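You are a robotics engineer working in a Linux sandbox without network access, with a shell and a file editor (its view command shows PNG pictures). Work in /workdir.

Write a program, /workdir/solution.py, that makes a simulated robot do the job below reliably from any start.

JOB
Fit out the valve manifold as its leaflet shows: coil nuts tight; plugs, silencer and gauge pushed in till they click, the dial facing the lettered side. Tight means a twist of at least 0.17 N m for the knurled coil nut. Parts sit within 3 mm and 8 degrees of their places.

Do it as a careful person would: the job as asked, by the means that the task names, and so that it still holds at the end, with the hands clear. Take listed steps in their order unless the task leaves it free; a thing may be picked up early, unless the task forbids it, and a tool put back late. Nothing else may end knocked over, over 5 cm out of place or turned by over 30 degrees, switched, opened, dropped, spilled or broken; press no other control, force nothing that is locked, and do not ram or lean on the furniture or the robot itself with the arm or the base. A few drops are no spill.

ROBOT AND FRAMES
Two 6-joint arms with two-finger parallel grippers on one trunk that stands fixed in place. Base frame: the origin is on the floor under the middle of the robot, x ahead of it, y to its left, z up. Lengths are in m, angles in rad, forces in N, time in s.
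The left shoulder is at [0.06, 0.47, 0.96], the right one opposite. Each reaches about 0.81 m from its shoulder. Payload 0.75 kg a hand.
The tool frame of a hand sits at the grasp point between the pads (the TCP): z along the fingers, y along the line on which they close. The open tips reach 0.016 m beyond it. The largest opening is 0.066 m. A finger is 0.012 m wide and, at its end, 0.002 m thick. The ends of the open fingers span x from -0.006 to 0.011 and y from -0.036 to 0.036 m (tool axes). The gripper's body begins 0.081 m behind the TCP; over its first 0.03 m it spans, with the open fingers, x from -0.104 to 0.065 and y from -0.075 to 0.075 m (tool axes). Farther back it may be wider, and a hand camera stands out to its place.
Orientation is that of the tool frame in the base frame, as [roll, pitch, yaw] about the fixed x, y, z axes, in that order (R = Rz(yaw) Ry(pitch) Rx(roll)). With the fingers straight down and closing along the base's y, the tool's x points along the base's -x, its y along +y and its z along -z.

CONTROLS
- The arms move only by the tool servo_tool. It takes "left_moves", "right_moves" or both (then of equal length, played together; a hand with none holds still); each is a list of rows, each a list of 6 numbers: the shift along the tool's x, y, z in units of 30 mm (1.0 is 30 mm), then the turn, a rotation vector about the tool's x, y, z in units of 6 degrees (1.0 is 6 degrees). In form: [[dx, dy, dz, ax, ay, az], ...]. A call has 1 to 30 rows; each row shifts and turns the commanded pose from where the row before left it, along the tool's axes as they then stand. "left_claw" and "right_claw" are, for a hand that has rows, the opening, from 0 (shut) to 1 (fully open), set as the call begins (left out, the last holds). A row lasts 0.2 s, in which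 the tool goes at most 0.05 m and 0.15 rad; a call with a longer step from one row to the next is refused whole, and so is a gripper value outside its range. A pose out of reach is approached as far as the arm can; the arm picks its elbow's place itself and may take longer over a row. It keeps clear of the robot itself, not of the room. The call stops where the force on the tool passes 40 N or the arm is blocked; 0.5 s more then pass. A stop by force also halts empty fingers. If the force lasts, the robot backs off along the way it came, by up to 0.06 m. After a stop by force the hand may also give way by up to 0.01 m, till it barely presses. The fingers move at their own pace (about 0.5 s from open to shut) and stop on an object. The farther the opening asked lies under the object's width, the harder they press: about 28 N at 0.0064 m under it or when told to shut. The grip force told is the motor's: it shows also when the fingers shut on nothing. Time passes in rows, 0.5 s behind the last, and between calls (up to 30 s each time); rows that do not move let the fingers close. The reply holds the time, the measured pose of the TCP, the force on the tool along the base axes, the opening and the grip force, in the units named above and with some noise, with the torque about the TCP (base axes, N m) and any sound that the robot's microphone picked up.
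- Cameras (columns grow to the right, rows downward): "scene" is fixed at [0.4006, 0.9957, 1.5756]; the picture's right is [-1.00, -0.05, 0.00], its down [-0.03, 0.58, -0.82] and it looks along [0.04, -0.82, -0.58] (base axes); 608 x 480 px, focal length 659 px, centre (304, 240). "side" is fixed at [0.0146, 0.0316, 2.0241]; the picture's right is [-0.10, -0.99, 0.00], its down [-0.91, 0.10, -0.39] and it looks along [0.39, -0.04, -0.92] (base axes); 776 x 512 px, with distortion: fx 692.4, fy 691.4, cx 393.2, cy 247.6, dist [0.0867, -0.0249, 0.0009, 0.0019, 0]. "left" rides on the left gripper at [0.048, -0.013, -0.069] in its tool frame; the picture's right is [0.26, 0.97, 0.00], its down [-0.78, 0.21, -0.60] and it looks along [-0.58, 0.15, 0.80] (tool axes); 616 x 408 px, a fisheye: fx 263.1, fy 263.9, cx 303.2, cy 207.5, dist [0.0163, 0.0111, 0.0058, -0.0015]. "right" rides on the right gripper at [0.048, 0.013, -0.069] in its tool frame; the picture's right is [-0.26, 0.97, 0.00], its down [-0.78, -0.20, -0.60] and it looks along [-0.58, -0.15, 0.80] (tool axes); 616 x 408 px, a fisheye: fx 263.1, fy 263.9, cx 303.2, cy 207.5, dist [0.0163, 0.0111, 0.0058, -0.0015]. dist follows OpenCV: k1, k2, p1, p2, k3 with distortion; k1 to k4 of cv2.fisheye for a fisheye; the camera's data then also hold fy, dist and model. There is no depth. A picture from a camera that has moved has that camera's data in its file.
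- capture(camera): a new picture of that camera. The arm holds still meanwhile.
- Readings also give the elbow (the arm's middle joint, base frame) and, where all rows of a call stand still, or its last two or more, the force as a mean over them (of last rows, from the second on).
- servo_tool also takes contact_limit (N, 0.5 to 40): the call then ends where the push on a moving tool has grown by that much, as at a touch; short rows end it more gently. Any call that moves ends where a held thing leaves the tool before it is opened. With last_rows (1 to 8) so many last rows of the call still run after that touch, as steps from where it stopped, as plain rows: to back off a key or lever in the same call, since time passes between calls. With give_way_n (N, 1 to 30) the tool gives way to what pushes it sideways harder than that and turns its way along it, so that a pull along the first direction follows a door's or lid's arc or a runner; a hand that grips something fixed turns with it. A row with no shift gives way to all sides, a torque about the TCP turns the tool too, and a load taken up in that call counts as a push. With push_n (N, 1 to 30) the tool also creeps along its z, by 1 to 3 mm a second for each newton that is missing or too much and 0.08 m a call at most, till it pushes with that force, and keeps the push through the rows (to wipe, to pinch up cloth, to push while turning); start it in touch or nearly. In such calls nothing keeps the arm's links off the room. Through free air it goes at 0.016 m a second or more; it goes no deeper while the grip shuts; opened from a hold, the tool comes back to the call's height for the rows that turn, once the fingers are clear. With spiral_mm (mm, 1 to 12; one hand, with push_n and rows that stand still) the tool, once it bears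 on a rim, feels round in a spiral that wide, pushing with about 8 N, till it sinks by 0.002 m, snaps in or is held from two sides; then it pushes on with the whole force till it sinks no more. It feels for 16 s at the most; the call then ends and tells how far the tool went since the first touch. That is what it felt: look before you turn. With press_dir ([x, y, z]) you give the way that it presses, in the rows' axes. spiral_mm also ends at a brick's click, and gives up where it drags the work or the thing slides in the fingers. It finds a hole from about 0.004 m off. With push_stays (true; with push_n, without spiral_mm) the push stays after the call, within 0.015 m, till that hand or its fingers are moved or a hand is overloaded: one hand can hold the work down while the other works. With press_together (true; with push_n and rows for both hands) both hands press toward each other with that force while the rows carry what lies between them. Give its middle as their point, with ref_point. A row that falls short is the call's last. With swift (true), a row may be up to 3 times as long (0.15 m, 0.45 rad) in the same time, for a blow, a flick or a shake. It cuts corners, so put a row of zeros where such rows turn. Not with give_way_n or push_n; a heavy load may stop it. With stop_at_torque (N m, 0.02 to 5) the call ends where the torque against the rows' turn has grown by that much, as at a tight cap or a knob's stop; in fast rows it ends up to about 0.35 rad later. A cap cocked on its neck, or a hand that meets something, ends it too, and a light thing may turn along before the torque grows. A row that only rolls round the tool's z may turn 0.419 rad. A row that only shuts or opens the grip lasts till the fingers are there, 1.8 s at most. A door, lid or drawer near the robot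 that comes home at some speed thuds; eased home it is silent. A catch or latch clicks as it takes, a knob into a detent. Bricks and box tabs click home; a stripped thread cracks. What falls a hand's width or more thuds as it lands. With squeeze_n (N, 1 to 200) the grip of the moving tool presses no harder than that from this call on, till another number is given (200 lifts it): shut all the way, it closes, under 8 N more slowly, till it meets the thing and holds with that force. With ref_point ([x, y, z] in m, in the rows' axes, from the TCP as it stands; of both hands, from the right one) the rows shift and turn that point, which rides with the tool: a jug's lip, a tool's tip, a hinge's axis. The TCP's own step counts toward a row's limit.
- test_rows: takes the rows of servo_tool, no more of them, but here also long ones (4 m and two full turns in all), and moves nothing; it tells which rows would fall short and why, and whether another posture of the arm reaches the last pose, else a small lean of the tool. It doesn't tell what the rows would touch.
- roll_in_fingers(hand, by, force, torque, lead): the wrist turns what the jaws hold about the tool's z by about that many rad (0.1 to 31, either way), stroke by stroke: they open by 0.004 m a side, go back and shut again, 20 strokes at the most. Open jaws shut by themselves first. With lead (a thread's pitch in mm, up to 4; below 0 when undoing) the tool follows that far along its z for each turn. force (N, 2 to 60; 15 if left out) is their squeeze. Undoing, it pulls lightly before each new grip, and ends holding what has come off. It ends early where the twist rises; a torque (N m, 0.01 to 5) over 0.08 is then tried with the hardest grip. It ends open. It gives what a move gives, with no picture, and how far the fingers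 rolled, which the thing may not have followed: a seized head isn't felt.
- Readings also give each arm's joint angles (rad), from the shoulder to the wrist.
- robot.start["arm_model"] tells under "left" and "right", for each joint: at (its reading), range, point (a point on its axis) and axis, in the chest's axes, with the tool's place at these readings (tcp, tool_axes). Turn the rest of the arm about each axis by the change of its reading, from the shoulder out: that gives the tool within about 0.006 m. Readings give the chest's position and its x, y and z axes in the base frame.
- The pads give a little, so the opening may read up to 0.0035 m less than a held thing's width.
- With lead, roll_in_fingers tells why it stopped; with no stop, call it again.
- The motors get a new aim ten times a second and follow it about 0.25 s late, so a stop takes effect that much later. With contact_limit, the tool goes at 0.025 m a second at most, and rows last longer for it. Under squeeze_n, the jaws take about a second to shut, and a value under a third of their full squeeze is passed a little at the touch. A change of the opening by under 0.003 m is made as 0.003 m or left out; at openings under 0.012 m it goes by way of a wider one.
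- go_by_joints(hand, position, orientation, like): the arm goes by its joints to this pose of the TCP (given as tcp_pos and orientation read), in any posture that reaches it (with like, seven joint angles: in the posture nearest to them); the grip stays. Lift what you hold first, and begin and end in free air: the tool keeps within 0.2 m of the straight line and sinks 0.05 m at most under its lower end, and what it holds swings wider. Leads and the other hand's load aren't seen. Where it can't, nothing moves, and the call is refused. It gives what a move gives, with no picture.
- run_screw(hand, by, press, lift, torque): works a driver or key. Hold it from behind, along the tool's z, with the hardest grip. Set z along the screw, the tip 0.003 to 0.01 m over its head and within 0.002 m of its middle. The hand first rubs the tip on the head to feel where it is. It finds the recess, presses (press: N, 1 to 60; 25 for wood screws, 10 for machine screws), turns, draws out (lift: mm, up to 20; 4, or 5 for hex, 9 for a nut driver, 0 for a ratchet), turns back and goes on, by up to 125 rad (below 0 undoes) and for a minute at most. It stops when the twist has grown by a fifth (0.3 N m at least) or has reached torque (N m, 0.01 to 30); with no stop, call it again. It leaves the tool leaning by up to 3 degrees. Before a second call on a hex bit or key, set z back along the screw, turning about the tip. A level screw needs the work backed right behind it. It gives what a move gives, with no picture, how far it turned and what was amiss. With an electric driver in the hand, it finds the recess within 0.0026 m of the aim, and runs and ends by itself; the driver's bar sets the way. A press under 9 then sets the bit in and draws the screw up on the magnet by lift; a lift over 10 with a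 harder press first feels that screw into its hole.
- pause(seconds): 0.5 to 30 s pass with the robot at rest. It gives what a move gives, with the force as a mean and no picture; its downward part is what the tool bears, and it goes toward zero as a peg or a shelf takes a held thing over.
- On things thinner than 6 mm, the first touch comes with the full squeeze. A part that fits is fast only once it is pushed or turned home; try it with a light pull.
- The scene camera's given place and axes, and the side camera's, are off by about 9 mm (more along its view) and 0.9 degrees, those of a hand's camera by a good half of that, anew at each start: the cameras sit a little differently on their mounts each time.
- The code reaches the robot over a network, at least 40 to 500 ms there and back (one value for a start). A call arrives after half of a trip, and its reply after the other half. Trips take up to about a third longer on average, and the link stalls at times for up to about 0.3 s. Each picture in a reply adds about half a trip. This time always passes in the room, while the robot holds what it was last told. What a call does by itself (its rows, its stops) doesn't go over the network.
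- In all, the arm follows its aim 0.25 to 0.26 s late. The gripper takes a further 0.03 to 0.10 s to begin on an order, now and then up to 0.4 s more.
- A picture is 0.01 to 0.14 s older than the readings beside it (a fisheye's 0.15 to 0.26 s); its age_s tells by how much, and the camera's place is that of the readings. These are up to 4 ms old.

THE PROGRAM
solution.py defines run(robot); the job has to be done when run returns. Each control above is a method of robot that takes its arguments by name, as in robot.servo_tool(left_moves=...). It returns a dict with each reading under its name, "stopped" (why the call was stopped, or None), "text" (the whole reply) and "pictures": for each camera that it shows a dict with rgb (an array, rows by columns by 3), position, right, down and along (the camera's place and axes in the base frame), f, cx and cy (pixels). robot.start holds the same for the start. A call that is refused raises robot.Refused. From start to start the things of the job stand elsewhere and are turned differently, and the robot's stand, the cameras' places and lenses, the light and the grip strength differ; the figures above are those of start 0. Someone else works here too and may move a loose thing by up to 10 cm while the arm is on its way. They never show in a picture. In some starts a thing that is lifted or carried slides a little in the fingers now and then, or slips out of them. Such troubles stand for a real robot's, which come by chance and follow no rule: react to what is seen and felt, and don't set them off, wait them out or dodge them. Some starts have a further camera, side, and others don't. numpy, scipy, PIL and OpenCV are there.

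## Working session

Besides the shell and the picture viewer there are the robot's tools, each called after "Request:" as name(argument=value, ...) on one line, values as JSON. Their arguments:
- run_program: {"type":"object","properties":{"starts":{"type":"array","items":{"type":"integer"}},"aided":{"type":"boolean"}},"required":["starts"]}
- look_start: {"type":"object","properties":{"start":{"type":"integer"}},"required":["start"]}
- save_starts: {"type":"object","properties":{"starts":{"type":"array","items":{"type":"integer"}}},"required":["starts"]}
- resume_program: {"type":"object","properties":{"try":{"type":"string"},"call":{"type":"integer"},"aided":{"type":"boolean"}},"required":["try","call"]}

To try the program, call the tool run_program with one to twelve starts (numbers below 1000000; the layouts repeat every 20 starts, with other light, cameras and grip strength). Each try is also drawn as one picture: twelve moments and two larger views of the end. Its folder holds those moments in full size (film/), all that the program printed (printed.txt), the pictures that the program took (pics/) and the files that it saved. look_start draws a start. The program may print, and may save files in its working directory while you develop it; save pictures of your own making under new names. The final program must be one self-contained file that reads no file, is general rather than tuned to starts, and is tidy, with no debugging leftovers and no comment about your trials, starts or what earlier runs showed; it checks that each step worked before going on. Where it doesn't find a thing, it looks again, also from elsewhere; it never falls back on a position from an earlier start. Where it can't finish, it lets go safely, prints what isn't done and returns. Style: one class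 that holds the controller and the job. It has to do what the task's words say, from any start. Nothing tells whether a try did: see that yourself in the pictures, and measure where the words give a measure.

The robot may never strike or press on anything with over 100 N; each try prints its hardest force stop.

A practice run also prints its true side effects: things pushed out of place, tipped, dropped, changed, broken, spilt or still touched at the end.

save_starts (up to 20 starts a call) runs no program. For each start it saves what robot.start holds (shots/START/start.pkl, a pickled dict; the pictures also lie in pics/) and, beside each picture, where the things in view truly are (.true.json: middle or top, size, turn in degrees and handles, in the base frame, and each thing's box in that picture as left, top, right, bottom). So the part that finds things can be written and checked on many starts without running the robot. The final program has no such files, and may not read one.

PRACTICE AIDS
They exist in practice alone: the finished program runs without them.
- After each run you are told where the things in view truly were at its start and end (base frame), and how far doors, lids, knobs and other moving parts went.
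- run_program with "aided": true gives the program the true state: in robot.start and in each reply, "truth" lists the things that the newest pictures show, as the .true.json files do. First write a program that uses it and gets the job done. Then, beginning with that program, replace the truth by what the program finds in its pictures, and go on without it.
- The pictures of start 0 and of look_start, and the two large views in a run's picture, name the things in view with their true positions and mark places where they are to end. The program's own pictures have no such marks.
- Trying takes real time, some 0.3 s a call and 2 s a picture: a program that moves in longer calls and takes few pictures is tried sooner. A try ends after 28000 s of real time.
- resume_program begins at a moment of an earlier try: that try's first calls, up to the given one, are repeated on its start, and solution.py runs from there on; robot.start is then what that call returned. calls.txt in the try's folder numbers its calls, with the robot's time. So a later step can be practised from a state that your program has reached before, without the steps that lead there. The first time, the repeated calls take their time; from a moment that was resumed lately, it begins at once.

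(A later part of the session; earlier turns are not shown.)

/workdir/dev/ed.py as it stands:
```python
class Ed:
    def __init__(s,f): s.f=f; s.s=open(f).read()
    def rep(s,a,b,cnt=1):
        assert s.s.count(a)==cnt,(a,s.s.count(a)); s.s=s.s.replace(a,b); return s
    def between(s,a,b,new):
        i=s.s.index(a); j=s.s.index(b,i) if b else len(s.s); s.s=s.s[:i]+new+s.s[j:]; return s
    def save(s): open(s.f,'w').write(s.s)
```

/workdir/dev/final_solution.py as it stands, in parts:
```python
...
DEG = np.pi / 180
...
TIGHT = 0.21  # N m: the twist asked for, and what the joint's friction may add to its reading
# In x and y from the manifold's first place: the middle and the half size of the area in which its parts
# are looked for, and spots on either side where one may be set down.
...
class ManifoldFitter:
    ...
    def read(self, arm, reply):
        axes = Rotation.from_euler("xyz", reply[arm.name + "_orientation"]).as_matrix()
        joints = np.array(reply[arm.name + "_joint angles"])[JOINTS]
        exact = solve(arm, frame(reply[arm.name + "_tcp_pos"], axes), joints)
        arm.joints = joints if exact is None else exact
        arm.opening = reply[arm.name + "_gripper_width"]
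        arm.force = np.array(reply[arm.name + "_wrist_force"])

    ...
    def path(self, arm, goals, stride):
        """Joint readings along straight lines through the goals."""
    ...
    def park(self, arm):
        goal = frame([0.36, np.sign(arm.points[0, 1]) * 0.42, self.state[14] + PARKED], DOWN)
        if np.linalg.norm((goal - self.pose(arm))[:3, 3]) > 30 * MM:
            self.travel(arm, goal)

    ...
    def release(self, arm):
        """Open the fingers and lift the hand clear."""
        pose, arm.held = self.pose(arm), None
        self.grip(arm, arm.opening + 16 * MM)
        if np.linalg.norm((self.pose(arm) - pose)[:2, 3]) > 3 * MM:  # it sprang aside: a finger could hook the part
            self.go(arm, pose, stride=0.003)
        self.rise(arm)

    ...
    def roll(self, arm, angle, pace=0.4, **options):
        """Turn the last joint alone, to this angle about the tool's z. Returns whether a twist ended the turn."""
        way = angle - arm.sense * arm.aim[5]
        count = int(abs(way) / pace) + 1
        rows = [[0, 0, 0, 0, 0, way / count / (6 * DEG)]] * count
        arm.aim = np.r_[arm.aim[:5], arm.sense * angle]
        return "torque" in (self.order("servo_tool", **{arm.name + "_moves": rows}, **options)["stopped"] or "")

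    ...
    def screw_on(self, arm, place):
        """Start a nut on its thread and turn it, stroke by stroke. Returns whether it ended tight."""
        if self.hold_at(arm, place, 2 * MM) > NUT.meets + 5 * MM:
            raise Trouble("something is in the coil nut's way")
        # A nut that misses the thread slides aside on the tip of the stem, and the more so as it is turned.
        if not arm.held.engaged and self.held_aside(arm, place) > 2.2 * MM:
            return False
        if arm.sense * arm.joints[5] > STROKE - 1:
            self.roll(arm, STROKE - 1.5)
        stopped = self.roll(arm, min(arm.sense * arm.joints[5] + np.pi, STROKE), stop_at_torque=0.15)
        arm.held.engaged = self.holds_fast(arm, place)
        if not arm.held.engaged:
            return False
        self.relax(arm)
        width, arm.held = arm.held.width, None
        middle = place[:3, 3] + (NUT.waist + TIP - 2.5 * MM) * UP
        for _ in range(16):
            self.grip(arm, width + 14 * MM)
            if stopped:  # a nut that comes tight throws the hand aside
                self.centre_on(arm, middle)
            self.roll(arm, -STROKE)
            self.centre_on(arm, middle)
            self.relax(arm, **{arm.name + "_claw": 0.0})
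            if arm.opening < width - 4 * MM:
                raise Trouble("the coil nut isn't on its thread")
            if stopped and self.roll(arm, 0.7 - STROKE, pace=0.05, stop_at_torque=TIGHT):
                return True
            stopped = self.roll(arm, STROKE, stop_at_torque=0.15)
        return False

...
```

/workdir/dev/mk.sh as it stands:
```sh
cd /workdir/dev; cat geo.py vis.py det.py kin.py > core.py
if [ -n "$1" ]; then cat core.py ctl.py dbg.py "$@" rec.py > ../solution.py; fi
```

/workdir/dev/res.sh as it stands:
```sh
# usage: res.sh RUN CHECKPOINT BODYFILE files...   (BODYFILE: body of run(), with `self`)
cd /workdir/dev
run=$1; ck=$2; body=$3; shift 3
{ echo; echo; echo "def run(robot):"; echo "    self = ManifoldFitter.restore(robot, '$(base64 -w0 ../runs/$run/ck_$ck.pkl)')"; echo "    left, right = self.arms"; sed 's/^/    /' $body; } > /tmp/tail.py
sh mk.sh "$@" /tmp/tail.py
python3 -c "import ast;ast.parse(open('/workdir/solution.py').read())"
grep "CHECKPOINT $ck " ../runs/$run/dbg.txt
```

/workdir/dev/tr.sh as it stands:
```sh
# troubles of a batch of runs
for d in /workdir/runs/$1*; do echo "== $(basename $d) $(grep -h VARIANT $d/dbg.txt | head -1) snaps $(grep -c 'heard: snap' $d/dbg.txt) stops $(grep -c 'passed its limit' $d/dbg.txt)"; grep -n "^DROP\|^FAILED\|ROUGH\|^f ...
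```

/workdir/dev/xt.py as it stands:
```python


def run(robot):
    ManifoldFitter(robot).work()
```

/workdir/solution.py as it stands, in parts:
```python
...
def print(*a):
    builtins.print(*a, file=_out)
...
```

```bash
cd /workdir/dev; cp final_solution.py ../solution.py; python3 - <<'E'
import re
for l in open('/workdir/runs/056_start136/dbg.txt'):
    if l.startswith('['):
        print('   TRUE',[(m[0][-6:],m[1],m[2]) for m in re.findall(r"'name': '([^']*)', 'centre': \[[^,]*, ([^,]*),[^\]]*\], 'size': [^\]]*\], 'yaw': ([-\d.]*)",l)] or l[:200])
    else: print(l.rstrip()[:110])
E
```

```text
 #1[781] r servo 29 claw=0.58 p [425.4 -46.5 880.9] F [-4 -4  0] w 38.1 g 0 Tz 0.00  truth: [{'name': 'solenoi
 #2[783] r servo 10  p [428.3 -45.6 848. ] F [4 6 3] w 38.1 g 0 Tz -0.01  truth: [{'name': 'solenoid coil', 'c
   TRUE [('il nut', '-0.101', '-108.0'), ('il nut', '-0.157', '-19.0'), ('il nut', '-0.045', '55.0'), ('nifold', '-0.102', '-88.0')]
free+ cmd 1.15 joint 0.67 lag 0.48 Tz -0.01
free+ cmd 2.29 joint 2.00 lag 0.29 Tz 0.03
free+ cmd 3.44 joint 3.41 lag 0.03 Tz 0.00
free+ cmd 4.58 joint 4.36 lag 0.22 Tz 0.01
free+ cmd 5.73 joint 5.77 lag -0.04 Tz 0.06
free+ cmd 6.88 joint 6.38 lag 0.50 Tz 0.04
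free- cmd 5.73 joint 6.05 lag -0.32 Tz 0.01
free- cmd 4.58 joint 4.69 lag -0.11 Tz 0.01
free- cmd 3.44 joint 3.64 lag -0.21 Tz -0.01
free- cmd 2.29 joint 2.40 lag -0.11 Tz -0.01
free- cmd 1.15 joint 1.35 lag -0.20 Tz -0.04
free- cmd -0.00 joint 0.17 lag -0.17 Tz -0.01
 #16[805] r servo 4 claw=0.00 p [427.9 -47.  843.5] F [-6 -5  1] w 23.2 g 30 Tz 0.02  truth: [{'name': 'soleno
   TRUE [('il nut', '-0.101', '-108.0'), ('il nut', '-0.157', '-19.0'), ('il nut', '-0.045', '55.0'), ('nifold', '-0.102', '-88.0')]
undo cmd -0.57 joint -0.09 lag -0.48 Tz -0.06
undo cmd -1.15 joint -1.05 lag -0.09 Tz -0.08
undo cmd -1.72 joint -1.55 lag -0.17 Tz -0.03
undo cmd -2.29 joint -2.14 lag -0.16 Tz -0.06
undo cmd -2.86 joint -2.55 lag -0.31 Tz 0.02
undo cmd -3.44 joint -3.40 lag -0.04 Tz 0.01
undo cmd -6.30 joint -6.17 lag -0.13 Tz 0.04
undo cmd -9.17 joint -8.84 lag -0.32 Tz -0.11
undo cmd -12.03 joint -11.22 lag -0.81 Tz -0.18
undo cmd -14.90 joint -14.48 lag -0.42 Tz -0.10
undo cmd -17.76 joint -17.25 lag -0.51 Tz -0.09
undo cmd -20.63 joint -20.18 lag -0.44 Tz -0.07
undo cmd -23.49 joint -23.04 lag -0.45 Tz -0.04
undo cmd -26.36 joint -25.87 lag -0.49 Tz -0.06
undo cmd -29.22 joint -29.08 lag -0.14 Tz -0.05
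undo cmd -32.09 joint -31.97 lag -0.11 Tz -0.08
undo cmd -34.95 joint -34.71 lag -0.24 Tz -0.05
undo cmd -37.82 joint -37.50 lag -0.31 Tz -0.05
undo cmd -40.68 joint -40.61 lag -0.07 Tz -0.02
undo cmd -43.54 joint -43.40 lag -0.14 Tz -0.02
   TRUE [('il nut', '-0.101', '-108.0'), ('il nut', '-0.157', '-19.0'), ('il nut', '-0.046', '88.0'), ('nifold', '-0.102', '-88.0')]
do cmd -42.40 joint -42.77 lag 0.37 Tz 0.08
do cmd -41.25 joint -41.54 lag 0.28 Tz 0.05
do cmd -40.11 joint -40.50 lag 0.40 Tz 0.05
do cmd -38.96 joint -39.28 lag 0.32 Tz 0.04
do cmd -37.82 joint -37.90 lag 0.08 Tz 0.04
do cmd -36.67 joint -36.61 lag -0.06 Tz 0.02
   TRUE [('il nut', '-0.102', '-108.0'), ('il nut', '-0.158', '-19.0'), ('il nut', '-0.046', '82.0'), ('nifold', '-0.102', '-88.0')]
do cmd -35.52 joint -35.76 lag 0.24 Tz 0.02
do cmd -34.38 joint -34.46 lag 0.08 Tz 0.01
do cmd -33.23 joint -33.53 lag 0.30 Tz 0.05
do cmd -32.09 joint -32.29 lag 0.20 Tz 0.07
do cmd -30.94 joint -31.10 lag 0.16 Tz 0.06
do cmd -29.79 joint -30.00 lag 0.20 Tz 0.08
   TRUE [('il nut', '-0.102', '-108.0'), ('il nut', '-0.158', '-19.0'), ('il nut', '-0.046', '75.0'), ('nifold', '-0.102', '-88.0')]
do cmd -28.65 joint -28.79 lag 0.14 Tz 0.04
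do cmd -27.50 joint -27.53 lag 0.02 Tz 0.03
do cmd -26.36 joint -26.88 lag 0.53 Tz 0.05
do cmd -25.21 joint -25.37 lag 0.16 Tz 0.11
do cmd -24.06 joint -24.48 lag 0.41 Tz 0.09
do cmd -22.92 joint -23.31 lag 0.39 Tz 0.09
   TRUE [('il nut', '-0.102', '-108.0'), ('il nut', '-0.158', '-19.0'), ('il nut', '-0.046', '69.0'), ('nifold', '-0.102', '-88.0')]
do cmd -21.77 joint -22.02 lag 0.25 Tz 0.09
do cmd -20.63 joint -20.99 lag 0.36 Tz 0.06
do cmd -19.48 joint -19.91 lag 0.43 Tz 0.11
do cmd -18.33 joint -18.61 lag 0.27 Tz 0.15
do cmd -17.19 joint -17.62 lag 0.43 Tz 0.14
do cmd -16.04 joint -16.41 lag 0.37 Tz 0.13
   TRUE [('il nut', '-0.102', '-108.0'), ('il nut', '-0.158', '-19.0'), ('il nut', '-0.046', '62.0'), ('nifold', '-0.102', '-88.0')]
do cmd -14.90 joint -15.37 lag 0.47 Tz 0.13
do cmd -13.75 joint -14.05 lag 0.30 Tz 0.16
do cmd -12.61 joint -13.14 lag 0.53 Tz 0.14
do cmd -11.46 joint -12.25 lag 0.79 Tz 0.18
do cmd -10.31 joint -10.89 lag 0.58 Tz 0.21
do cmd -9.17 joint -9.77 lag 0.60 Tz 0.19
   TRUE [('il nut', '-0.102', '-108.0'), ('il nut', '-0.158', '-19.0'), ('il nut', '-0.046', '56.0'), ('nifold', '-0.102', '-88.0')]
do cmd -8.02 joint -8.52 lag 0.50 Tz 0.24
do cmd -6.88 joint -7.48 lag 0.60 Tz 0.29
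do cmd -5.73 joint -6.84 lag 1.11 Tz 0.31
do cmd -4.58 joint -5.38 lag 0.79 Tz 0.22
do cmd -3.44 joint -4.86 lag 1.42 Tz 0.34
do cmd -2.29 joint -3.41 lag 1.12 Tz 0.33
   TRUE [('il nut', '-0.102', '-108.0'), ('il nut', '-0.158', '-19.0'), ('il nut', '-0.046', '51.0'), ('nifold', '-0.102', '-88.0')]
do cmd -1.15 joint -2.43 lag 1.28 Tz 0.39
do cmd 0.00 joint -1.22 lag 1.22 Tz 0.37
do cmd 1.15 joint -0.35 lag 1.49 Tz 0.36
do cmd 2.29 joint 0.59 lag 1.70 Tz 0.40
do cmd 3.44 joint 2.17 lag 1.26 Tz 0.34
do cmd 4.58 joint 2.85 lag 1.73 Tz 0.39
   TRUE [('il nut', '-0.102', '-108.0'), ('il nut', '-0.158', '-19.0'), ('il nut', '-0.046', '47.0'), ('nifold', '-0.102', '-88.0')]
do cmd 5.73 joint 4.15 lag 1.58 Tz 0.41
do cmd 6.88 joint 5.65 lag 1.23 Tz 0.34
do cmd 8.02 joint 6.44 lag 1.58 Tz 0.39
do cmd 9.17 joint 7.98 lag 1.19 Tz 0.38
do cmd 10.31 joint 8.76 lag 1.56 Tz 0.39
do cmd 11.46 joint 10.04 lag 1.42 Tz 0.41
   TRUE [('il nut', '-0.102', '-108.0'), ('il nut', '-0.158', '-19.0'), ('il nut', '-0.046', '44.0'), ('nifold', '-0.102', '-89.0')]
do cmd 12.61 joint 11.15 lag 1.45 Tz 0.34
do cmd 13.75 joint 12.71 lag 1.04 Tz 0.33
do cmd 14.90 joint 13.43 lag 1.47 Tz 0.36
do cmd 16.04 joint 14.79 lag 1.25 Tz 0.30
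do cmd 17.19 joint 16.08 lag 1.11 Tz 0.28
do cmd 18.33 joint 17.24 lag 1.09 Tz 0.31
   TRUE [('il nut', '-0.102', '-108.0'), ('il nut', '-0.158', '-19.0'), ('il nut', '-0.046', '42.0'), ('nifold', '-0.102', '-89.0')]
do cmd 19.48 joint 18.48 lag 1.01 Tz 0.31
do cmd 20.63 joint 19.57 lag 1.05 Tz 0.27
do cmd 21.77 joint 20.70 lag 1.07 Tz 0.27
do cmd 22.92 joint 21.94 lag 0.98 Tz 0.27
do cmd 24.06 joint 23.21 lag 0.85 Tz 0.26
do cmd 25.21 joint 24.45 lag 0.76 Tz 0.24
   TRUE [('il nut', '-0.102', '-108.0'), ('il nut', '-0.158', '-19.0'), ('il nut', '-0.046', '41.0'), ('nifold', '-0.102', '-89.0')]
   TRUE [('il nut', '-0.102', '-108.0'), ('il nut', '-0.158', '-19.0'), ('il nut', '-0.046', '41.0'), ('nifold', '-0.102', '-89.0')]
 #110[939] r servo 2 claw=0.58 p [426.1 -48.1 843.4] F [-12 -14  -1] w 37.5 g 0 Tz 0.04  truth: [{'name': 'sol
```

```bash
cd /workdir/dev; cp final_solution.py final_run054.py; cp job2.py job2_c14b.py; cat > /tmp/e.py <<'E'
import sys; sys.path.insert(0,'/workdir/dev')
from ed import Ed
Ed('job2.py').rep('''pace=0.05, stop_at_torque=TIGHT):
''','''pace=0.05, stop_at_torque=TIGHT):
                self.roll(arm, arm.sense * arm.joints[5] + NIP, pace=0.04, stop_at_torque=1.5 * TIGHT)
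''').save()
Ed('kin.py').rep('''# In x and y from''','''NIP = 7 * DEG  # how much farther a tight nut is turned, for a margin
# In x and y from''').save()
E
python3 /tmp/e.py; cat > /tmp/body.py <<'E'
for a in self.arms:
    self.read(a, robot.start); a.aim = a.joints
arm = right
first = arm.joints[5]
print(self.roll(arm, arm.sense * arm.joints[5] + NIP, pace=0.04, stop_at_torque=1.5 * TIGHT), (arm.joints[5] - first) / DEG)
print(self.robot.pause(seconds=1)['right_wrist_torque'])
self.release(arm)
self.park(arm)
E
sh res.sh 053_start136 coilnut3 /tmp/body.py job1.py job2.py
```

```text
CHECKPOINT coilnut3 call 370 clock 3188
```

Request:
resume_program(try="053_start136", call=367)

```text
start 136: the program ran to its end; ended at 787 s after 6 calls; force stops 0; side effects: none; picture: runs/057_start136/film.png
truly, at the start (base frame, m): solenoid coil middle [0.572, 0.267, 0.766], turned -20.0 degrees; solenoid coil middle [0.577, 0.193, 0.766], turned -98.0 degrees; solenoid coil middle [0.571, 0.121, 0.766], turned -170.0 degrees; knurled coil nut middle [0.49, 0.26, 0.755], turned -90.0 degrees; knurled coil nut middle [0.49, 0.194, 0.755], turned -90.0 degrees; knurled coil nut middle [0.49, 0.128, 0.755], turned -90.0 degrees; pressure gauge middle [0.59, -0.21, 0.787], turned -90.0 degrees; blanking plug middle [0.52, -0.21, 0.772], turned -90.0 degrees; blanking plug middle [0.52, -0.29, 0.772], turned -90.0 degrees; bronze silencer middle [0.59, -0.29, 0.78], turned -90.0 degrees; valve manifold middle [0.55, -0.03, 0.79], turned -90.0 degrees; valve kit board middle [0.52, -0.03, 0.754], turned -90.0 degrees
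truly, at the end (base frame, m): solenoid coil middle [0.435, -0.045, 0.806], turned -88.0 degrees; solenoid coil middle [0.436, -0.101, 0.806], turned -88.0 degrees; solenoid coil middle [0.438, -0.157, 0.806], turned -88.0 degrees; knurled coil nut middle [0.43, -0.101, 0.832], turned -108.0 degrees; knurled coil nut middle [0.431, -0.157, 0.832], turned -19.0 degrees; knurled coil nut middle [0.428, -0.045, 0.832], turned 53.0 degrees; pressure gauge middle [0.59, -0.211, 0.787], turned -90.0 degrees; blanking plug middle [0.52, -0.211, 0.772], turned -90.0 degrees; blanking plug middle [0.52, -0.291, 0.772], turned -90.0 degrees; bronze silencer middle [0.59, -0.291, 0.78], turned -90.0 degrees; sliding jaw middle [0.61, 0.478, 0.751], turned 92.0 degrees; fixed jaw middle [0.61, 0.542, 0.751], turned 92.0 degrees; valve manifold middle [0.408, -0.102, 0.79], turned -88.0 degrees; clamping knob middle [0.697, 0.458, 0.758], turned -90.0 degrees; aluminium billet middle [0.701, 0.54, 0.757], turned 2.0 degrees
```

```bash
cd /workdir/dev; cp final_run054.py ../solution.py; cut -c1-190 ../runs/057_start136/dbg.txt; sed -n 664,680p ../runs/053_start136/dbg.txt | cut -c1-170
```

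```text
 #1[773] r servo 4 stop_at_torque=0.32 p [432.6 -46.9 848.6] F [-7 -9  0] w 21.6 g 30 Tz 0.32 
False 4.499440425608494
[0.15, -0.26, -0.02]
 #3[776] r servo 2 claw=0.57 p [432.9 -46.7 848.9] F [-4 -4 -2] w 38.1 g 0 Tz 0.04 
 #4[777] r servo 5  p [432.8 -48.  897.9] F [-1 -3 -7] w 38.1 g 0 Tz 0.00 
 #5[784] r servo 30  p [ 376.1 -326.4  973. ] F [9 5 1] w 38.1 g 0 Tz 0.06 
 #6[787] r servo 11  p [ 357.4 -416.9  996.5] F [10  2  1] w 38.1 g 0 Tz 0.07 
 #355[744] r servo 2 claw=0.58 p [427.3 -46.8 845.3] F [11 11  0] w 38.1 g 0 Tz 0.00 
 #356[747] r servo 15  p [427.1 -46.8 845.7] F [10 11  0] w 38.1 g 0 Tz 0.00 
 #357[748] r servo 2 claw=0.00 p [427.1 -47.2 845.3] F [-5 -6  0] w 23.8 g 30 Tz 0.00 
 #358[752] r servo 15 stop_at_torque=0.15 p [428.3 -45.5 844.8] F [13 16  0] w 22.1 g 30 Tz 0.03 
 #359[753] r servo 2 claw=0.58 p [426.2 -47.7 844. ] F [ 8 11  0] w 38.1 g 0 Tz 0.00 
 #360[757] r servo 15  p [425.8 -48.1 844.2] F [-4 -4 -3] w 38.1 g 0 Tz 0.00 
 #361[758] r servo 2 claw=0.00 p [425.5 -48.2 844.4] F [14 16  4] w 23.8 g 30 Tz 0.02 
 #362[760] r servo 15 stop_at_torque=0.15 p [422.2 -44.1 844.8] F [-1  0  2] w 22.1 g 30 Tz -0.15 stopped in row 4 (right hand): the torque grew by the amount asked; the 
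 #363[761] r servo 2 claw=0.58 p [422.4 -44.2 844.7] F [-1  0  0] w 38.1 g 0 Tz -0.07 
 #364[762] r servo 3  p [429.1 -45.6 848.3] F [-8 -8  0] w 38.1 g 0 Tz -0.05 
 #365[764] r servo 3  p [430.5 -45.8 848.3] F [-5 -6  0] w 38.1 g 0 Tz 0.02 
 #366[765] r servo 2 claw=0.00 p [430.3 -45.4 848.3] F [-5 -5  0] w 23.0 g 30 Tz 0.00 
 #367[771] r servo 14 stop_at_torque=0.21 p [432.  -46.4 848.5] F [-4 -5  0] w 22.1 g 30 Tz -0.17 stopped in row 12 (right hand): the torque grew by the amount asked; the
 #368[772] r servo 2 claw=0.58 p [432.  -46.6 848.6] F [-4 -6 -1] w 38.1 g 0 Tz 0.01 
 #369[774] r servo 5  p [431.9 -47.1 897.5] F [-2 -3 -6] w 38.1 g 0 Tz -0.06 
fit085 manifold sup 0.81  463 [ 405.99 -103.03  747.52] [0.38 0.1  1.08]
absorb 2.99 [-20.98   3.49   1.54  31.83  23.32  33.38] [ 406.86 -102.62  746.59   19.99]
```

```bash
cd /workdir/dev; sh mk.sh job1.py job2.py xt.py
```

```text
(no output)
```

Request:
run_program(starts=[149,150,151,152,153,154,155,156,157,158])

```text
start 149: the program ran to its end; ended at 931 s after 431 calls; force stops 0; side effects: none; picture: runs/058_start149/film.png
truly, at the start (base frame, m): solenoid coil middle [0.572, 0.267, 0.766], turned -20.0 degrees; solenoid coil middle [0.577, 0.193, 0.766], turned -98.0 degrees; solenoid coil middle [0.571, 0.121, 0.766], turned -170.0 degrees; knurled coil nut middle [0.49, 0.26, 0.755], turned -90.0 degrees; knurled coil nut middle [0.49, 0.194, 0.755], turned -90.0 degrees; knurled coil nut middle [0.49, 0.128, 0.755], turned -90.0 degrees; pressure gauge middle [0.59, -0.21, 0.787], turned -90.0 degrees; blanking plug middle [0.52, -0.21, 0.772], turned -90.0 degrees; blanking plug middle [0.52, -0.29, 0.772], turned -90.0 degrees; bronze silencer middle [0.59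, -0.29, 0.78], turned -90.0 degrees; valve manifold middle [0.55, -0.03, 0.79], turned -90.0 degrees; valve kit board middle [0.52, -0.03, 0.754], turned -90.0 degrees
truly, at the end (base frame, m): solenoid coil middle [0.585, 0.019, 0.806], turned -92.0 degrees; solenoid coil middle [0.582, -0.093, 0.806], turned -91.0 degrees; solenoid coil middle [0.584, -0.037, 0.806], turned -92.0 degrees; knurled coil nut middle [0.578, 0.02, 0.832], turned -117.0 degrees; knurled coil nut middle [0.576, -0.036, 0.832], turned -27.0 degrees; knurled coil nut middle [0.575, -0.092, 0.832], turned 25.0 degrees; pressure gauge middle [0.527, 0.031, 0.82], turned -92.0 degrees; blanking plug middle [0.525, -0.017, 0.805], turned -63.0 degrees; blanking plug middle [0.524, -0.059, 0.805], turned -78.0 degrees; bronze silencer middle [0.522, -0.101, 0.813], turned -81.0 degrees; sliding jaw middle [0.61, 0.478, 0.751], turned 92.0 degrees; fixed jaw middle [0.61, 0.542, 0.751], turned 92.0 degrees; clamping knob middle [0.697, 0.458, 0.758], turned -90.0 degrees; aluminium billet middle [0.701, 0.54, 0.757], turned 2.0 degrees

start 150: the program ran to its end; ended at 899 s after 417 calls; force stops 1, the hardest at 43 N; side effects: none; picture: runs/058_start150/film.png
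truly, at the start (base frame, m): solenoid coil middle [0.572, 0.267, 0.766], turned -20.0 degrees; solenoid coil middle [0.577, 0.193, 0.766], turned -98.0 degrees; solenoid coil middle [0.571, 0.121, 0.766], turned -170.0 degrees; knurled coil nut middle [0.49, 0.26, 0.755], turned -90.0 degrees; knurled coil nut middle [0.49, 0.194, 0.755], turned -90.0 degrees; knurled coil nut middle [0.49, 0.128, 0.755], turned -90.0 degrees; pressure gauge middle [0.59, -0.21, 0.787], turned -90.0 degrees; blanking plug middle [0.52, -0.21, 0.772], turned -90.0 degrees; blanking plug middle [0.52, -0.29, 0.772], turned -90.0 degrees; bronze silencer middle [0.59, -0.29, 0.78], turned -90.0 degrees; valve manifold middle [0.55, -0.03, 0.79], turned -90.0 degrees; valve kit board middle [0.52, -0.03, 0.754], turned -90.0 degrees
truly, at the end (base frame, m): solenoid coil middle [0.581, 0.018, 0.806], turned -90.0 degrees; solenoid coil middle [0.58, -0.037, 0.806], turned -91.0 degrees; solenoid coil middle [0.58, -0.093, 0.806], turned -90.0 degrees; knurled coil nut middle [0.574, 0.019, 0.832], turned -98.0 degrees; knurled coil nut middle [0.574, -0.037, 0.832], turned 1.0 degrees; knurled coil nut middle [0.573, -0.093, 0.832], turned 21.0 degrees; pressure gauge middle [0.522, 0.029, 0.82], turned -91.0 degrees; blanking plug middle [0.522, -0.019, 0.805], turned -78.0 degrees; blanking plug middle [0.521, -0.061, 0.805], turned -59.0 degrees; bronze silencer middle [0.521, -0.103, 0.813], turned -87.0 degrees; sliding jaw middle [0.61, 0.478, 0.751], turned 92.0 degrees; fixed jaw middle [0.61, 0.542, 0.751], turned 92.0 degrees; clamping knob middle [0.697, 0.458, 0.758], turned -90.0 degrees; aluminium billet middle [0.701, 0.54, 0.757], turned 2.0 degrees

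start 151: the program ran to its end; ended at 971 s after 453 calls; force stops 2, the hardest at 40 N; side effects: none; picture: runs/058_start151/film.png
truly, at the start (base frame, m): solenoid coil middle [0.572, 0.267, 0.766], turned -20.0 degrees; solenoid coil middle [0.577, 0.193, 0.766], turned -98.0 degrees; solenoid coil middle [0.571, 0.121, 0.766], turned -170.0 degrees; knurled coil nut middle [0.49, 0.26, 0.755], turned -90.0 degrees; knurled coil nut middle [0.49, 0.194, 0.755], turned -90.0 degrees; knurled coil nut middle [0.49, 0.128, 0.755], turned -90.0 degrees; pressure gauge middle [0.59, -0.21, 0.787], turned -90.0 degrees; blanking plug middle [0.52, -0.21, 0.772], turned -90.0 degrees; blanking plug middle [0.52, -0.29, 0.772], turned -90.0 degrees; bronze silencer middle [0.59, -0.29, 0.78], turned -90.0 degrees; valve manifold middle [0.55, -0.03, 0.79], turned -90.0 degrees; valve kit board middle [0.52, -0.03, 0.754], turned -90.0 degrees
truly, at the end (base frame, m): solenoid coil middle [0.557, 0.019, 0.806], turned -88.0 degrees; solenoid coil middle [0.56, -0.037, 0.806], turned -88.0 degrees; solenoid coil middle [0.562, -0.093, 0.806], turned -88.0 degrees; knurled coil nut middle [0.551, 0.019, 0.832], turned -111.0 degrees; knurled coil nut middle [0.553, -0.037, 0.832], turned -3.0 degrees; knurled coil nut middle [0.555, -0.093, 0.832], turned 25.0 degrees; pressure gauge middle [0.498, 0.027, 0.82], turned -88.0 degrees; blanking plug middle [0.5, -0.021, 0.805], turned -58.0 degrees; blanking plug middle [0.502, -0.063, 0.805], turned -73.0 degrees; bronze silencer middle [0.503, -0.105, 0.813], turned -68.0 degrees; sliding jaw middle [0.61, 0.478, 0.751], turned 92.0 degrees; fixed jaw middle [0.61, 0.542, 0.751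], turned 92.0 degrees; clamping knob middle [0.697, 0.458, 0.758], turned -90.0 degrees; aluminium billet middle [0.701, 0.54, 0.757], turned 2.0 degrees

start 152: the program ran to its end; ended at 969 s after 452 calls; force stops 3, the hardest at 48 N; side effects: none; picture: runs/058_start152/film.png
truly, at the start (base frame, m): solenoid coil middle [0.572, 0.267, 0.766], turned -20.0 degrees; solenoid coil middle [0.577, 0.193, 0.766], turned -98.0 degrees; solenoid coil middle [0.571, 0.121, 0.766], turned -170.0 degrees; knurled coil nut middle [0.49, 0.26, 0.755], turned -90.0 degrees; knurled coil nut middle [0.49, 0.194, 0.755], turned -90.0 degrees; knurled coil nut middle [0.49, 0.128, 0.755], turned -90.0 degrees; pressure gauge middle [0.59, -0.21, 0.787], turned -90.0 degrees; blanking plug middle [0.52, -0.21, 0.772], turned -90.0 degrees; blanking plug middle [0.52, -0.29, 0.772], turned -90.0 degrees; bronze silencer middle [0.59, -0.29, 0.78], turned -90.0 degrees; valve kit board middle [0.52, -0.03, 0.754], turned -90.0 degrees; valve manifold middle [0.55, -0.03, 0.79], turned -90.0 degrees
truly, at the end (base frame, m): solenoid coil middle [0.582, 0.027, 0.806], turned -90.0 degrees; solenoid coil middle [0.582, -0.029, 0.806], turned -90.0 degrees; solenoid coil middle [0.582, -0.085, 0.806], turned -90.0 degrees; knurled coil nut middle [0.575, 0.027, 0.832], turned -143.0 degrees; knurled coil nut middle [0.575, -0.029, 0.832], turned 21.0 degrees; knurled coil nut middle [0.575, -0.085, 0.832], turned 26.0 degrees; pressure gauge middle [0.523, 0.038, 0.82], turned -90.0 degrees; blanking plug middle [0.523, -0.01, 0.805], turned -77.0 degrees; blanking plug middle [0.523, -0.052, 0.805], turned -58.0 degrees; bronze silencer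 middle [0.522, -0.094, 0.813], turned -77.0 degrees; sliding jaw middle [0.61, 0.478, 0.751], turned 92.0 degrees; clamping knob middle [0.697, 0.458, 0.758], turned -90.0 degrees; aluminium billet middle [0.701, 0.54, 0.757], turned 2.0 degrees

start 153: the program ran to its end; ended at 940 s after 445 calls; force stops 0; side effects: none; picture: runs/058_start153/film.png
truly, at the start (base frame, m): solenoid coil middle [0.572, 0.267, 0.766], turned -20.0 degrees; solenoid coil middle [0.577, 0.193, 0.766], turned -98.0 degrees; solenoid coil middle [0.571, 0.121, 0.766], turned -170.0 degrees; knurled coil nut middle [0.49, 0.26, 0.755], turned -90.0 degrees; knurled coil nut middle [0.49, 0.194, 0.755], turned -90.0 degrees; knurled coil nut middle [0.49, 0.128, 0.755], turned -90.0 degrees; pressure gauge middle [0.59, -0.21, 0.787], turned -90.0 degrees; blanking plug middle [0.52, -0.21, 0.772], turned -90.0 degrees; blanking plug middle [0.52, -0.29, 0.772], turned -90.0 degrees; bronze silencer middle [0.59, -0.29, 0.78], turned -90.0 degrees; valve manifold middle [0.55, -0.03, 0.79], turned -90.0 degrees; valve kit board middle [0.52, -0.03, 0.754], turned -90.0 degrees
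truly, at the end (base frame, m): solenoid coil middle [0.577, 0.022, 0.806], turned -88.0 degrees; solenoid coil middle [0.578, -0.034, 0.806], turned -89.0 degrees; solenoid coil middle [0.578, -0.09, 0.806], turned -88.0 degrees; knurled coil nut middle [0.57, 0.022, 0.832], turned -96.0 degrees; knurled coil nut middle [0.571, -0.034, 0.832], turned 7.0 degrees; knurled coil nut middle [0.572, -0.09, 0.832], turned 27.0 degrees; pressure gauge middle [0.518, 0.031, 0.82], turned -89.0 degrees; blanking plug middle [0.518, -0.017, 0.805], turned -60.0 degrees; blanking plug middle [0.519, -0.059, 0.805], turned -75.0 degrees; bronze silencer middle [0.52, -0.101, 0.813], turned -73.0 degrees; sliding jaw middle [0.61, 0.478, 0.751], turned 92.0 degrees; fixed jaw middle [0.61, 0.542, 0.751], turned 92.0 degrees; clamping knob middle [0.697, 0.458, 0.758], turned -90.0 degrees; aluminium billet middle [0.701, 0.54, 0.757], turned 2.0 degrees

start 154: the program ran to its end; ended at 1014 s after 480 calls; force stops 0; side effects: none; picture: runs/058_start154/film.png
truly, at the start (base frame, m): solenoid coil middle [0.572, 0.267, 0.766], turned -20.0 degrees; solenoid coil middle [0.577, 0.193, 0.766], turned -98.0 degrees; solenoid coil middle [0.571, 0.121, 0.766], turned -170.0 degrees; knurled coil nut middle [0.49, 0.26, 0.755], turned -90.0 degrees; knurled coil nut middle [0.49, 0.194, 0.755], turned -90.0 degrees; knurled coil nut middle [0.49, 0.128, 0.755], turned -90.0 degrees; pressure gauge middle [0.59, -0.21, 0.787], turned -90.0 degrees; blanking plug middle [0.52, -0.21, 0.772], turned -90.0 degrees; blanking plug middle [0.52, -0.29, 0.772], turned -90.0 degrees; bronze silencer middle [0.59, -0.29, 0.78], turned -90.0 degrees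; valve kit board middle [0.52, -0.03, 0.754], turned -90.0 degrees; valve manifold middle [0.55, -0.03, 0.79], turned -90.0 degrees
truly, at the end (base frame, m): solenoid coil middle [0.576, 0.024, 0.806], turned -89.0 degrees; solenoid coil middle [0.577, -0.033, 0.806], turned -90.0 degrees; solenoid coil middle [0.577, -0.088, 0.806], turned -89.0 degrees; knurled coil nut middle [0.569, 0.024, 0.832], turned -106.0 degrees; knurled coil nut middle [0.57, -0.032, 0.832], turned -17.0 degrees; knurled coil nut middle [0.571, -0.088, 0.832], turned 19.0 degrees; pressure gauge middle [0.517, 0.033, 0.82], turned -89.0 degrees; blanking plug middle [0.518, -0.015, 0.805], turned -75.0 degrees; blanking plug middle [0.518, -0.057, 0.805], turned -58.0 degrees; bronze silencer middle [0.519, -0.099, 0.813], turned -71.0 degrees

start 155: the program ran to its end; ended at 857 s after 424 calls; force stops 1, the hardest at 40 N; side effects: none; picture: runs/058_start155/film.png
truly, at the start (base frame, m): solenoid coil middle [0.572, 0.267, 0.766], turned -20.0 degrees; solenoid coil middle [0.577, 0.193, 0.766], turned -98.0 degrees; solenoid coil middle [0.571, 0.121, 0.766], turned -170.0 degrees; knurled coil nut middle [0.49, 0.26, 0.755], turned -90.0 degrees; knurled coil nut middle [0.49, 0.194, 0.755], turned -90.0 degrees; knurled coil nut middle [0.49, 0.128, 0.755], turned -90.0 degrees; pressure gauge middle [0.59, -0.21, 0.787], turned -90.0 degrees; blanking plug middle [0.52, -0.21, 0.772], turned -90.0 degrees; blanking plug middle [0.52, -0.29, 0.772], turned -90.0 degrees; bronze silencer middle [0.59, -0.29, 0.78], turned -90.0 degrees; valve manifold middle [0.55, -0.03, 0.79], turned -90.0 degrees; valve kit board middle [0.52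, -0.03, 0.754], turned -90.0 degrees
truly, at the end (base frame, m): solenoid coil middle [0.576, 0.02, 0.806], turned -89.0 degrees; solenoid coil middle [0.576, -0.036, 0.806], turned -90.0 degrees; solenoid coil middle [0.577, -0.092, 0.806], turned -90.0 degrees; knurled coil nut middle [0.57, 0.02, 0.832], turned -111.0 degrees; knurled coil nut middle [0.57, -0.036, 0.832], turned -5.0 degrees; knurled coil nut middle [0.57, -0.092, 0.832], turned 24.0 degrees; pressure gauge middle [0.518, 0.03, 0.82], turned -90.0 degrees; blanking plug middle [0.518, -0.018, 0.805], turned -77.0 degrees; blanking plug middle [0.518, -0.06, 0.805], turned -58.0 degrees; bronze silencer middle [0.518, -0.102, 0.813], turned -74.0 degrees; sliding jaw middle [0.61, 0.478, 0.751], turned 92.0 degrees; fixed jaw middle [0.61, 0.542, 0.751], turned 92.0 degrees; clamping knob middle [0.697, 0.458, 0.758], turned -90.0 degrees; aluminium billet middle [0.701, 0.54, 0.757], turned 2.0 degrees

start 156: the program ran to its end; ended at 828 s after 444 calls; force stops 2, the hardest at 40 N; side effects: none; picture: runs/058_start156/film.png
truly, at the start (base frame, m): solenoid coil middle [0.572, 0.267, 0.766], turned -20.0 degrees; solenoid coil middle [0.577, 0.193, 0.766], turned -98.0 degrees; solenoid coil middle [0.571, 0.121, 0.766], turned -170.0 degrees; knurled coil nut middle [0.49, 0.26, 0.755], turned -90.0 degrees; knurled coil nut middle [0.49, 0.194, 0.755], turned -90.0 degrees; knurled coil nut middle [0.49, 0.128, 0.755], turned -90.0 degrees; pressure gauge middle [0.59, -0.21, 0.787], turned -90.0 degrees; blanking plug middle [0.52, -0.21, 0.772], turned -90.0 degrees; blanking plug middle [0.52, -0.29, 0.772], turned -90.0 degrees; bronze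 silencer middle [0.59, -0.29, 0.78], turned -90.0 degrees; valve manifold middle [0.55, -0.03, 0.79], turned -90.0 degrees; valve kit board middle [0.52, -0.03, 0.754], turned -90.0 degrees
truly, at the end (base frame, m): solenoid coil middle [0.562, 0.021, 0.806], turned -88.0 degrees; solenoid coil middle [0.564, -0.035, 0.806], turned -88.0 degrees; solenoid coil middle [0.566, -0.09, 0.806], turned -87.0 degrees; knurled coil nut middle [0.555, 0.021, 0.832], turned -117.0 degrees; knurled coil nut middle [0.557, -0.035, 0.832], turned -19.0 degrees; knurled coil nut middle [0.558, -0.091, 0.832], turned 22.0 degrees; pressure gauge middle [0.503, 0.03, 0.82], turned -88.0 degrees; blanking plug middle [0.504, -0.018, 0.805], turned -78.0 degrees; blanking plug middle [0.505, -0.06, 0.805], turned -57.0 degrees; bronze silencer middle [0.507, -0.102, 0.813], turned -71.0 degrees; sliding jaw middle [0.61, 0.478, 0.751], turned 92.0 degrees; fixed jaw middle [0.61, 0.542, 0.751], turned 92.0 degrees; clamping knob middle [0.697, 0.458, 0.758], turned -90.0 degrees; aluminium billet middle [0.701, 0.54, 0.757], turned 2.0 degrees

start 157: the program ran to its end; ended at 936 s after 486 calls; force stops 0; side effects: none; picture: runs/058_start157/film.png
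truly, at the start (base frame, m): solenoid coil middle [0.572, 0.267, 0.766], turned -20.0 degrees; solenoid coil middle [0.577, 0.193, 0.766], turned -98.0 degrees; solenoid coil middle [0.571, 0.121, 0.766], turned -170.0 degrees; knurled coil nut middle [0.49, 0.26, 0.755], turned -90.0 degrees; knurled coil nut middle [0.49, 0.194, 0.755], turned -90.0 degrees; knurled coil nut middle [0.49, 0.128, 0.755], turned -90.0 degrees; pressure gauge middle [0.59, -0.21, 0.787], turned -90.0 degrees; blanking plug middle [0.52, -0.21, 0.772], turned -90.0 degrees; blanking plug middle [0.52, -0.29, 0.772], turned -90.0 degrees; bronze silencer middle [0.59, -0.29, 0.78], turned -90.0 degrees; valve manifold middle [0.55, -0.03, 0.79], turned -90.0 degrees; valve kit board middle [0.52, -0.03, 0.754], turned -90.0 degrees
truly, at the end (base frame, m): solenoid coil middle [0.582, 0.02, 0.806], turned -91.0 degrees; solenoid coil middle [0.581, -0.036, 0.806], turned -91.0 degrees; solenoid coil middle [0.58, -0.092, 0.806], turned -91.0 degrees; knurled coil nut middle [0.575, 0.021, 0.832], turned -111.0 degrees; knurled coil nut middle [0.574, -0.035, 0.832], turned -154.0 degrees; knurled coil nut middle [0.574, -0.091, 0.832], turned 24.0 degrees; pressure gauge middle [0.523, 0.031, 0.82], turned -91.0 degrees; blanking plug middle [0.522, -0.017, 0.805], turned -79.0 degrees; blanking plug middle [0.522, -0.059, 0.805], turned -59.0 degrees; bronze silencer middle [0.521, -0.101, 0.813], turned -90.0 degrees; sliding jaw middle [0.61, 0.478, 0.751], turned 92.0 degrees; fixed jaw middle [0.61, 0.542, 0.751], turned 92.0 degrees; clamping knob middle [0.697, 0.458, 0.758], turned -90.0 degrees; aluminium billet middle [0.701, 0.54, 0.757], turned 2.0 degrees

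start 158: the program ran to its end; ended at 1103 s after 508 calls; force stops 1, the hardest at 40 N; side effects: none; picture: runs/058_start158/film.png
truly, at the start (base frame, m): solenoid coil middle [0.572, 0.267, 0.766], turned -20.0 degrees; solenoid coil middle [0.577, 0.193, 0.766], turned -98.0 degrees; solenoid coil middle [0.571, 0.121, 0.766], turned -170.0 degrees; knurled coil nut middle [0.49, 0.26, 0.755], turned -90.0 degrees; knurled coil nut middle [0.49, 0.194, 0.755], turned -90.0 degrees; knurled coil nut middle [0.49, 0.128, 0.755], turned -90.0 degrees; pressure gauge middle [0.59, -0.21, 0.787], turned -90.0 degrees; blanking plug middle [0.52, -0.21, 0.772], turned -90.0 degrees; blanking plug middle [0.52, -0.29, 0.772], turned -90.0 degrees; bronze silencer middle [0.59, -0.29, 0.78], turned -90.0 degrees; valve kit board middle [0.52, -0.03, 0.754], turned -90.0 degrees; valve manifold middle [0.55, -0.03, 0.79], turned -90.0 degrees
truly, at the end (base frame, m): solenoid coil middle [0.581, 0.022, 0.806], turned -91.0 degrees; solenoid coil middle [0.58, -0.034, 0.806], turned -91.0 degrees; solenoid coil middle [0.579, -0.09, 0.806], turned -91.0 degrees; knurled coil nut middle [0.574, 0.022, 0.832], turned -22.0 degrees; knurled coil nut middle [0.573, -0.034, 0.832], turned -8.0 degrees; knurled coil nut middle [0.572, -0.09, 0.832], turned 24.0 degrees; pressure gauge middle [0.522, 0.033, 0.82], turned -91.0 degrees; blanking plug middle [0.521, -0.015, 0.805], turned -78.0 degrees; blanking plug middle [0.521, -0.057, 0.805], turned -76.0 degrees; bronze silencer middle [0.52, -0.099, 0.813], turned -75.0 degrees; sliding jaw middle [0.61, 0.478, 0.751], turned 92.0 degrees; fixed jaw middle [0.61, 0.542, 0.751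], turned 92.0 degrees; clamping knob middle [0.697, 0.458, 0.758], turned -90.0 degrees; aluminium billet middle [0.701, 0.54, 0.757], turned 2.0 degrees
```

```bash
cd /workdir/dev; sh tr.sh 058; for d in ../runs/058*; do grep -B1 "stop_at_torque=0.32" $d/dbg.txt | grep -v "^--" | sed 's/ p \[.*F/ F/' | cut -c1-100 | paste - - | sed "s/^/$(basename $d | cut -c10-)/; s/servo//g; s/stop_at_torque=//g; s/stopped in//g; s/(left hand)[^\t]*//g"; done
```

```text
== 058_start149  snaps 4 stops 0
156:fitting the coil 1: the coil isn't where it was
== 058_start150  snaps 4 stops 1
== 058_start151  snaps 4 stops 3
== 058_start152  snaps 4 stops 3
== 058_start153  snaps 4 stops 0
458:fitting the coil nut 3: the coil nut slipped out of the fingers
== 058_start154  snaps 4 stops 0
240:fitting the coil 3: the coil isn't where it was
769:fitting the gauge in port P: the gauge slipped out of the fingers
== 058_start155  snaps 4 stops 2
== 058_start156  snaps 4 stops 4
== 058_start157  snaps 4 stops 0
358:fitting the coil nut 2: the coil nut slipped out of the fingers
== 058_start158  snaps 4 stops 2
444:fitting the coil nut 3: the coil nut isn't where it was
460:fitting the coil nut 3: the coil nut slipped out of the fingers
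149 #181[402] l  15 0.21 F [ 12 -12   6] w 22.1 g 33 Tz -0.19  row 3 (lef	 #182[404] l  4 0.32 F [ 11 -13   7] w 22.1 g 33 Tz -0.08  row 4 (left
149 #237[529] l  14 0.21 F [-10  10   0] w 22.1 g 32 Tz -0.15  row 6 (lef	 #238[530] l  4 0.32 F [-10   8   0] w 22.1 g 33 Tz -0.11  row 4 (left
149 #295[654] l  15 0.21 F [-7  6  0] w 22.1 g 33 Tz -0.19  row 8 (left h	 #296[655] l  4 0.32 F [-6  5  0] w 22.1 g 33 Tz -0.14  row 4 (left ha
150 #166[359] l  15 0.21 F [ 12 -14   7] w 22.1 g 30 Tz -0.12  row 5 (lef	 #167[360] l  4 0.32 F [ 12 -13   8] w 22.3 g 32 Tz -0.04  row 4 (left
150 #221[482] l  15 0.21 F [-3  2  0] w 23.4 g 31 Tz -0.04  row 3 (left h	 #222[484] l  4 0.32 F [ 2 -2  1] w 23.8 g 31 Tz -0.11  row 4 (left ha
150 #274[595] l  15 0.21 F [-2  2 -1] w 22.1 g 30 Tz -0.14  row 4 (left h	 #275[596] l  4 0.32 F [-4  3 -1] w 22.3 g 30 Tz -0.05  row 4 (left ha
151 #168[376] l  14 0.21 F [ 1 -1  0] w 22.2 g 28 Tz -0.12  row 4 (left h	 #169[378] l  4 0.32 F [ 2 -2  0] w 22.2 g 28 Tz -0.16  row 4 (left ha
151 #224[506] l  14 0.21 F [ 2 -3  0] w 22.4 g 28 Tz -0.09  row 3 (left h	 #225[508] l  4 0.32 F [-6  4 -1] w 22.6 g 28 Tz 0.32 
151 #289[647] l  15 0.21 F [ 3 -2  2] w 22.2 g 28 Tz -0.09  row 9 (left h	 #290[649] l  4 0.32 F [-3  0  0] w 22.4 g 28 Tz 0.30 
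152 #165[346] l  15 0.21 F [1 0 0] w 22.3 g 33 Tz -0.12  row 4 (left hand	 #166[348] l  4 0.32 F [-9  9  0] w 22.3 g 33 Tz 0.37 
152 #221[471] l  14 0.21 F [ 3 -3  1] w 22.3 g 33 Tz -0.13  row 8 (left h	 #222[473] l  4 0.32 F [ 3 -2  1] w 22.3 g 33 Tz -0.10  row 4 (left ha
152 #288[609] l  14 0.21 F [-8  7  0] w 22.3 g 33 Tz -0.06  row 4 (left h	 #289[610] l  4 0.32 F [-7  5 -1] w 22.3 g 33 Tz 0.03  row 4 (left han
153 #173[381] l  15 0.21 F [-3  3  0] w 22.1 g 33 Tz -0.19  row 4 (left h	 #174[382] l  4 0.32 F [-4  2  0] w 22.1 g 34 Tz -0.07  row 4 (left ha
153 #231[507] l  14 0.21 F [ 2 -3  2] w 23.8 g 33 Tz -0.17  row 3 (left h	 #232[509] l  4 0.32 F [ 2 -3  1] w 23.8 g 33 Tz 0.27 
153 #302[653] l  15 0.21 F [ 4 -3  2] w 22.1 g 33 Tz -0.08  row 3 (left h	 #303[654] l  4 0.32 F [ 4 -3  2] w 22.1 g 33 Tz -0.03  row 4 (left ha
154 #181[397] l  14 0.21 F [ 1 -1  1] w 22.1 g 33 Tz -0.18  row 6 (left h	 #182[399] l  4 0.32 F [ 1 -2  1] w 22.1 g 33 Tz -0.11  row 4 (left ha
154 #236[518] l  15 0.21 F [1 0 0] w 22.1 g 33 Tz -0.08  row 4 (left hand	 #237[520] l  4 0.32 F [0 1 1] w 22.1 g 33 Tz -0.01  row 4 
154 #293[639] l  14 0.21 F [-4  3  0] w 22.1 g 33 Tz -0.28  row 5 (left h	 #294[641] l  4 0.32 F [-3  1  1] w 22.1 g 33 Tz 0.01  row 4 (left han
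155 #171[362] l  15 0.21 F [ 1 -1  1] w 22.1 g 29 Tz -0.23  row 4 (left h	 #172[363] l  4 0.32 F [ 1 -1  2] w 22.1 g 29 Tz -0.16  row 4 (left ha
155 #235[488] l  15 0.21 F [ 2 -3  0] w 22.6 g 30 Tz -0.04  row 3 (left h	 #236[489] l  4 0.32 F [-5  4  1] w 22.9 g 28 Tz 0.39 
155 #289[599] l  14 0.21 F [ 2 -1  1] w 22.4 g 29 Tz -0.11  row 7 (left h	 #290[601] l  4 0.32 F [ 3 -2  0] w 22.4 g 29 Tz 0.01  row 4 (left han
156 #169[330] l  14 0.21 F [ 2 -2  0] w 22.4 g 27 Tz -0.13  row 6 (left h	 #170[332] l  4 0.32 F [ 5 -6 -1] w 22.4 g 27 Tz 0.28 
156 #227[443] l  15 0.21 F [ 3 -2  1] w 22.4 g 27 Tz -0.10  row 5 (left h	 #228[445] l  4 0.32 F [ 3 -3  1] w 22.4 g 27 Tz -0.06  row 4 (left ha
156 #284[552] l  15 0.21 F [ 3 -1  1] w 22.0 g 27 Tz -0.13  row 9 (left h	 #285[554] l  4 0.32 F [-2  1  0] w 22.4 g 26 Tz 0.37 
157 #164[335] l  14 0.21 F [-3  2 -1] w 22.1 g 33 Tz -0.10  row 3 (left h	 #165[336] l  4 0.32 F [-2  2  0] w 22.1 g 33 Tz -0.10  row 4 (left ha
157 #238[496] l  15 0.21 F [ 2 -2  1] w 22.1 g 33 Tz -0.16  row 4 (left h	 #239[497] l  4 0.32 F [ 1 -2  1] w 22.4 g 33 Tz -0.02  row 4 (left ha
157 #318[635] l  14 0.21 F [ 3 -2  0] w 22.7 g 33 Tz -0.06  row 7 (left h	 #319[637] l  4 0.32 F [ 3 -3  2] w 22.7 g 33 Tz -0.01  row 4 (left ha
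158 #182[413] l  14 0.21 F [1 0 1] w 22.3 g 27 Tz -0.11  row 4 (left hand	 #183[415] l  4 0.32 F [-5  5  0] w 22.5 g 27 Tz 0.37 
158 #240[542] l  14 0.21 F [ 4 -3  1] w 22.5 g 27 Tz -0.03  row 3 (left h	 #241[545] l  4 0.32 F [ 4 -3  1] w 22.9 g 27 Tz -0.04  row 4 (left ha
158 #314[718] l  14 0.21 F [-5  4  0] w 22.1 g 27 Tz -0.11  row 6 (left h	 #315[720] l  4 0.32 F [ 3 -2  3] w 22.3 g 28 Tz 0.36 
158 #335[756] l  14 0.21 F [-4  4 -1] w 22.3 g 27 Tz -0.05  row 7 (left h	 #336[758] l  4 0.32 F [-4  5 -1] w 22.3 g 27 Tz -0.02  row 4 (left ha
```

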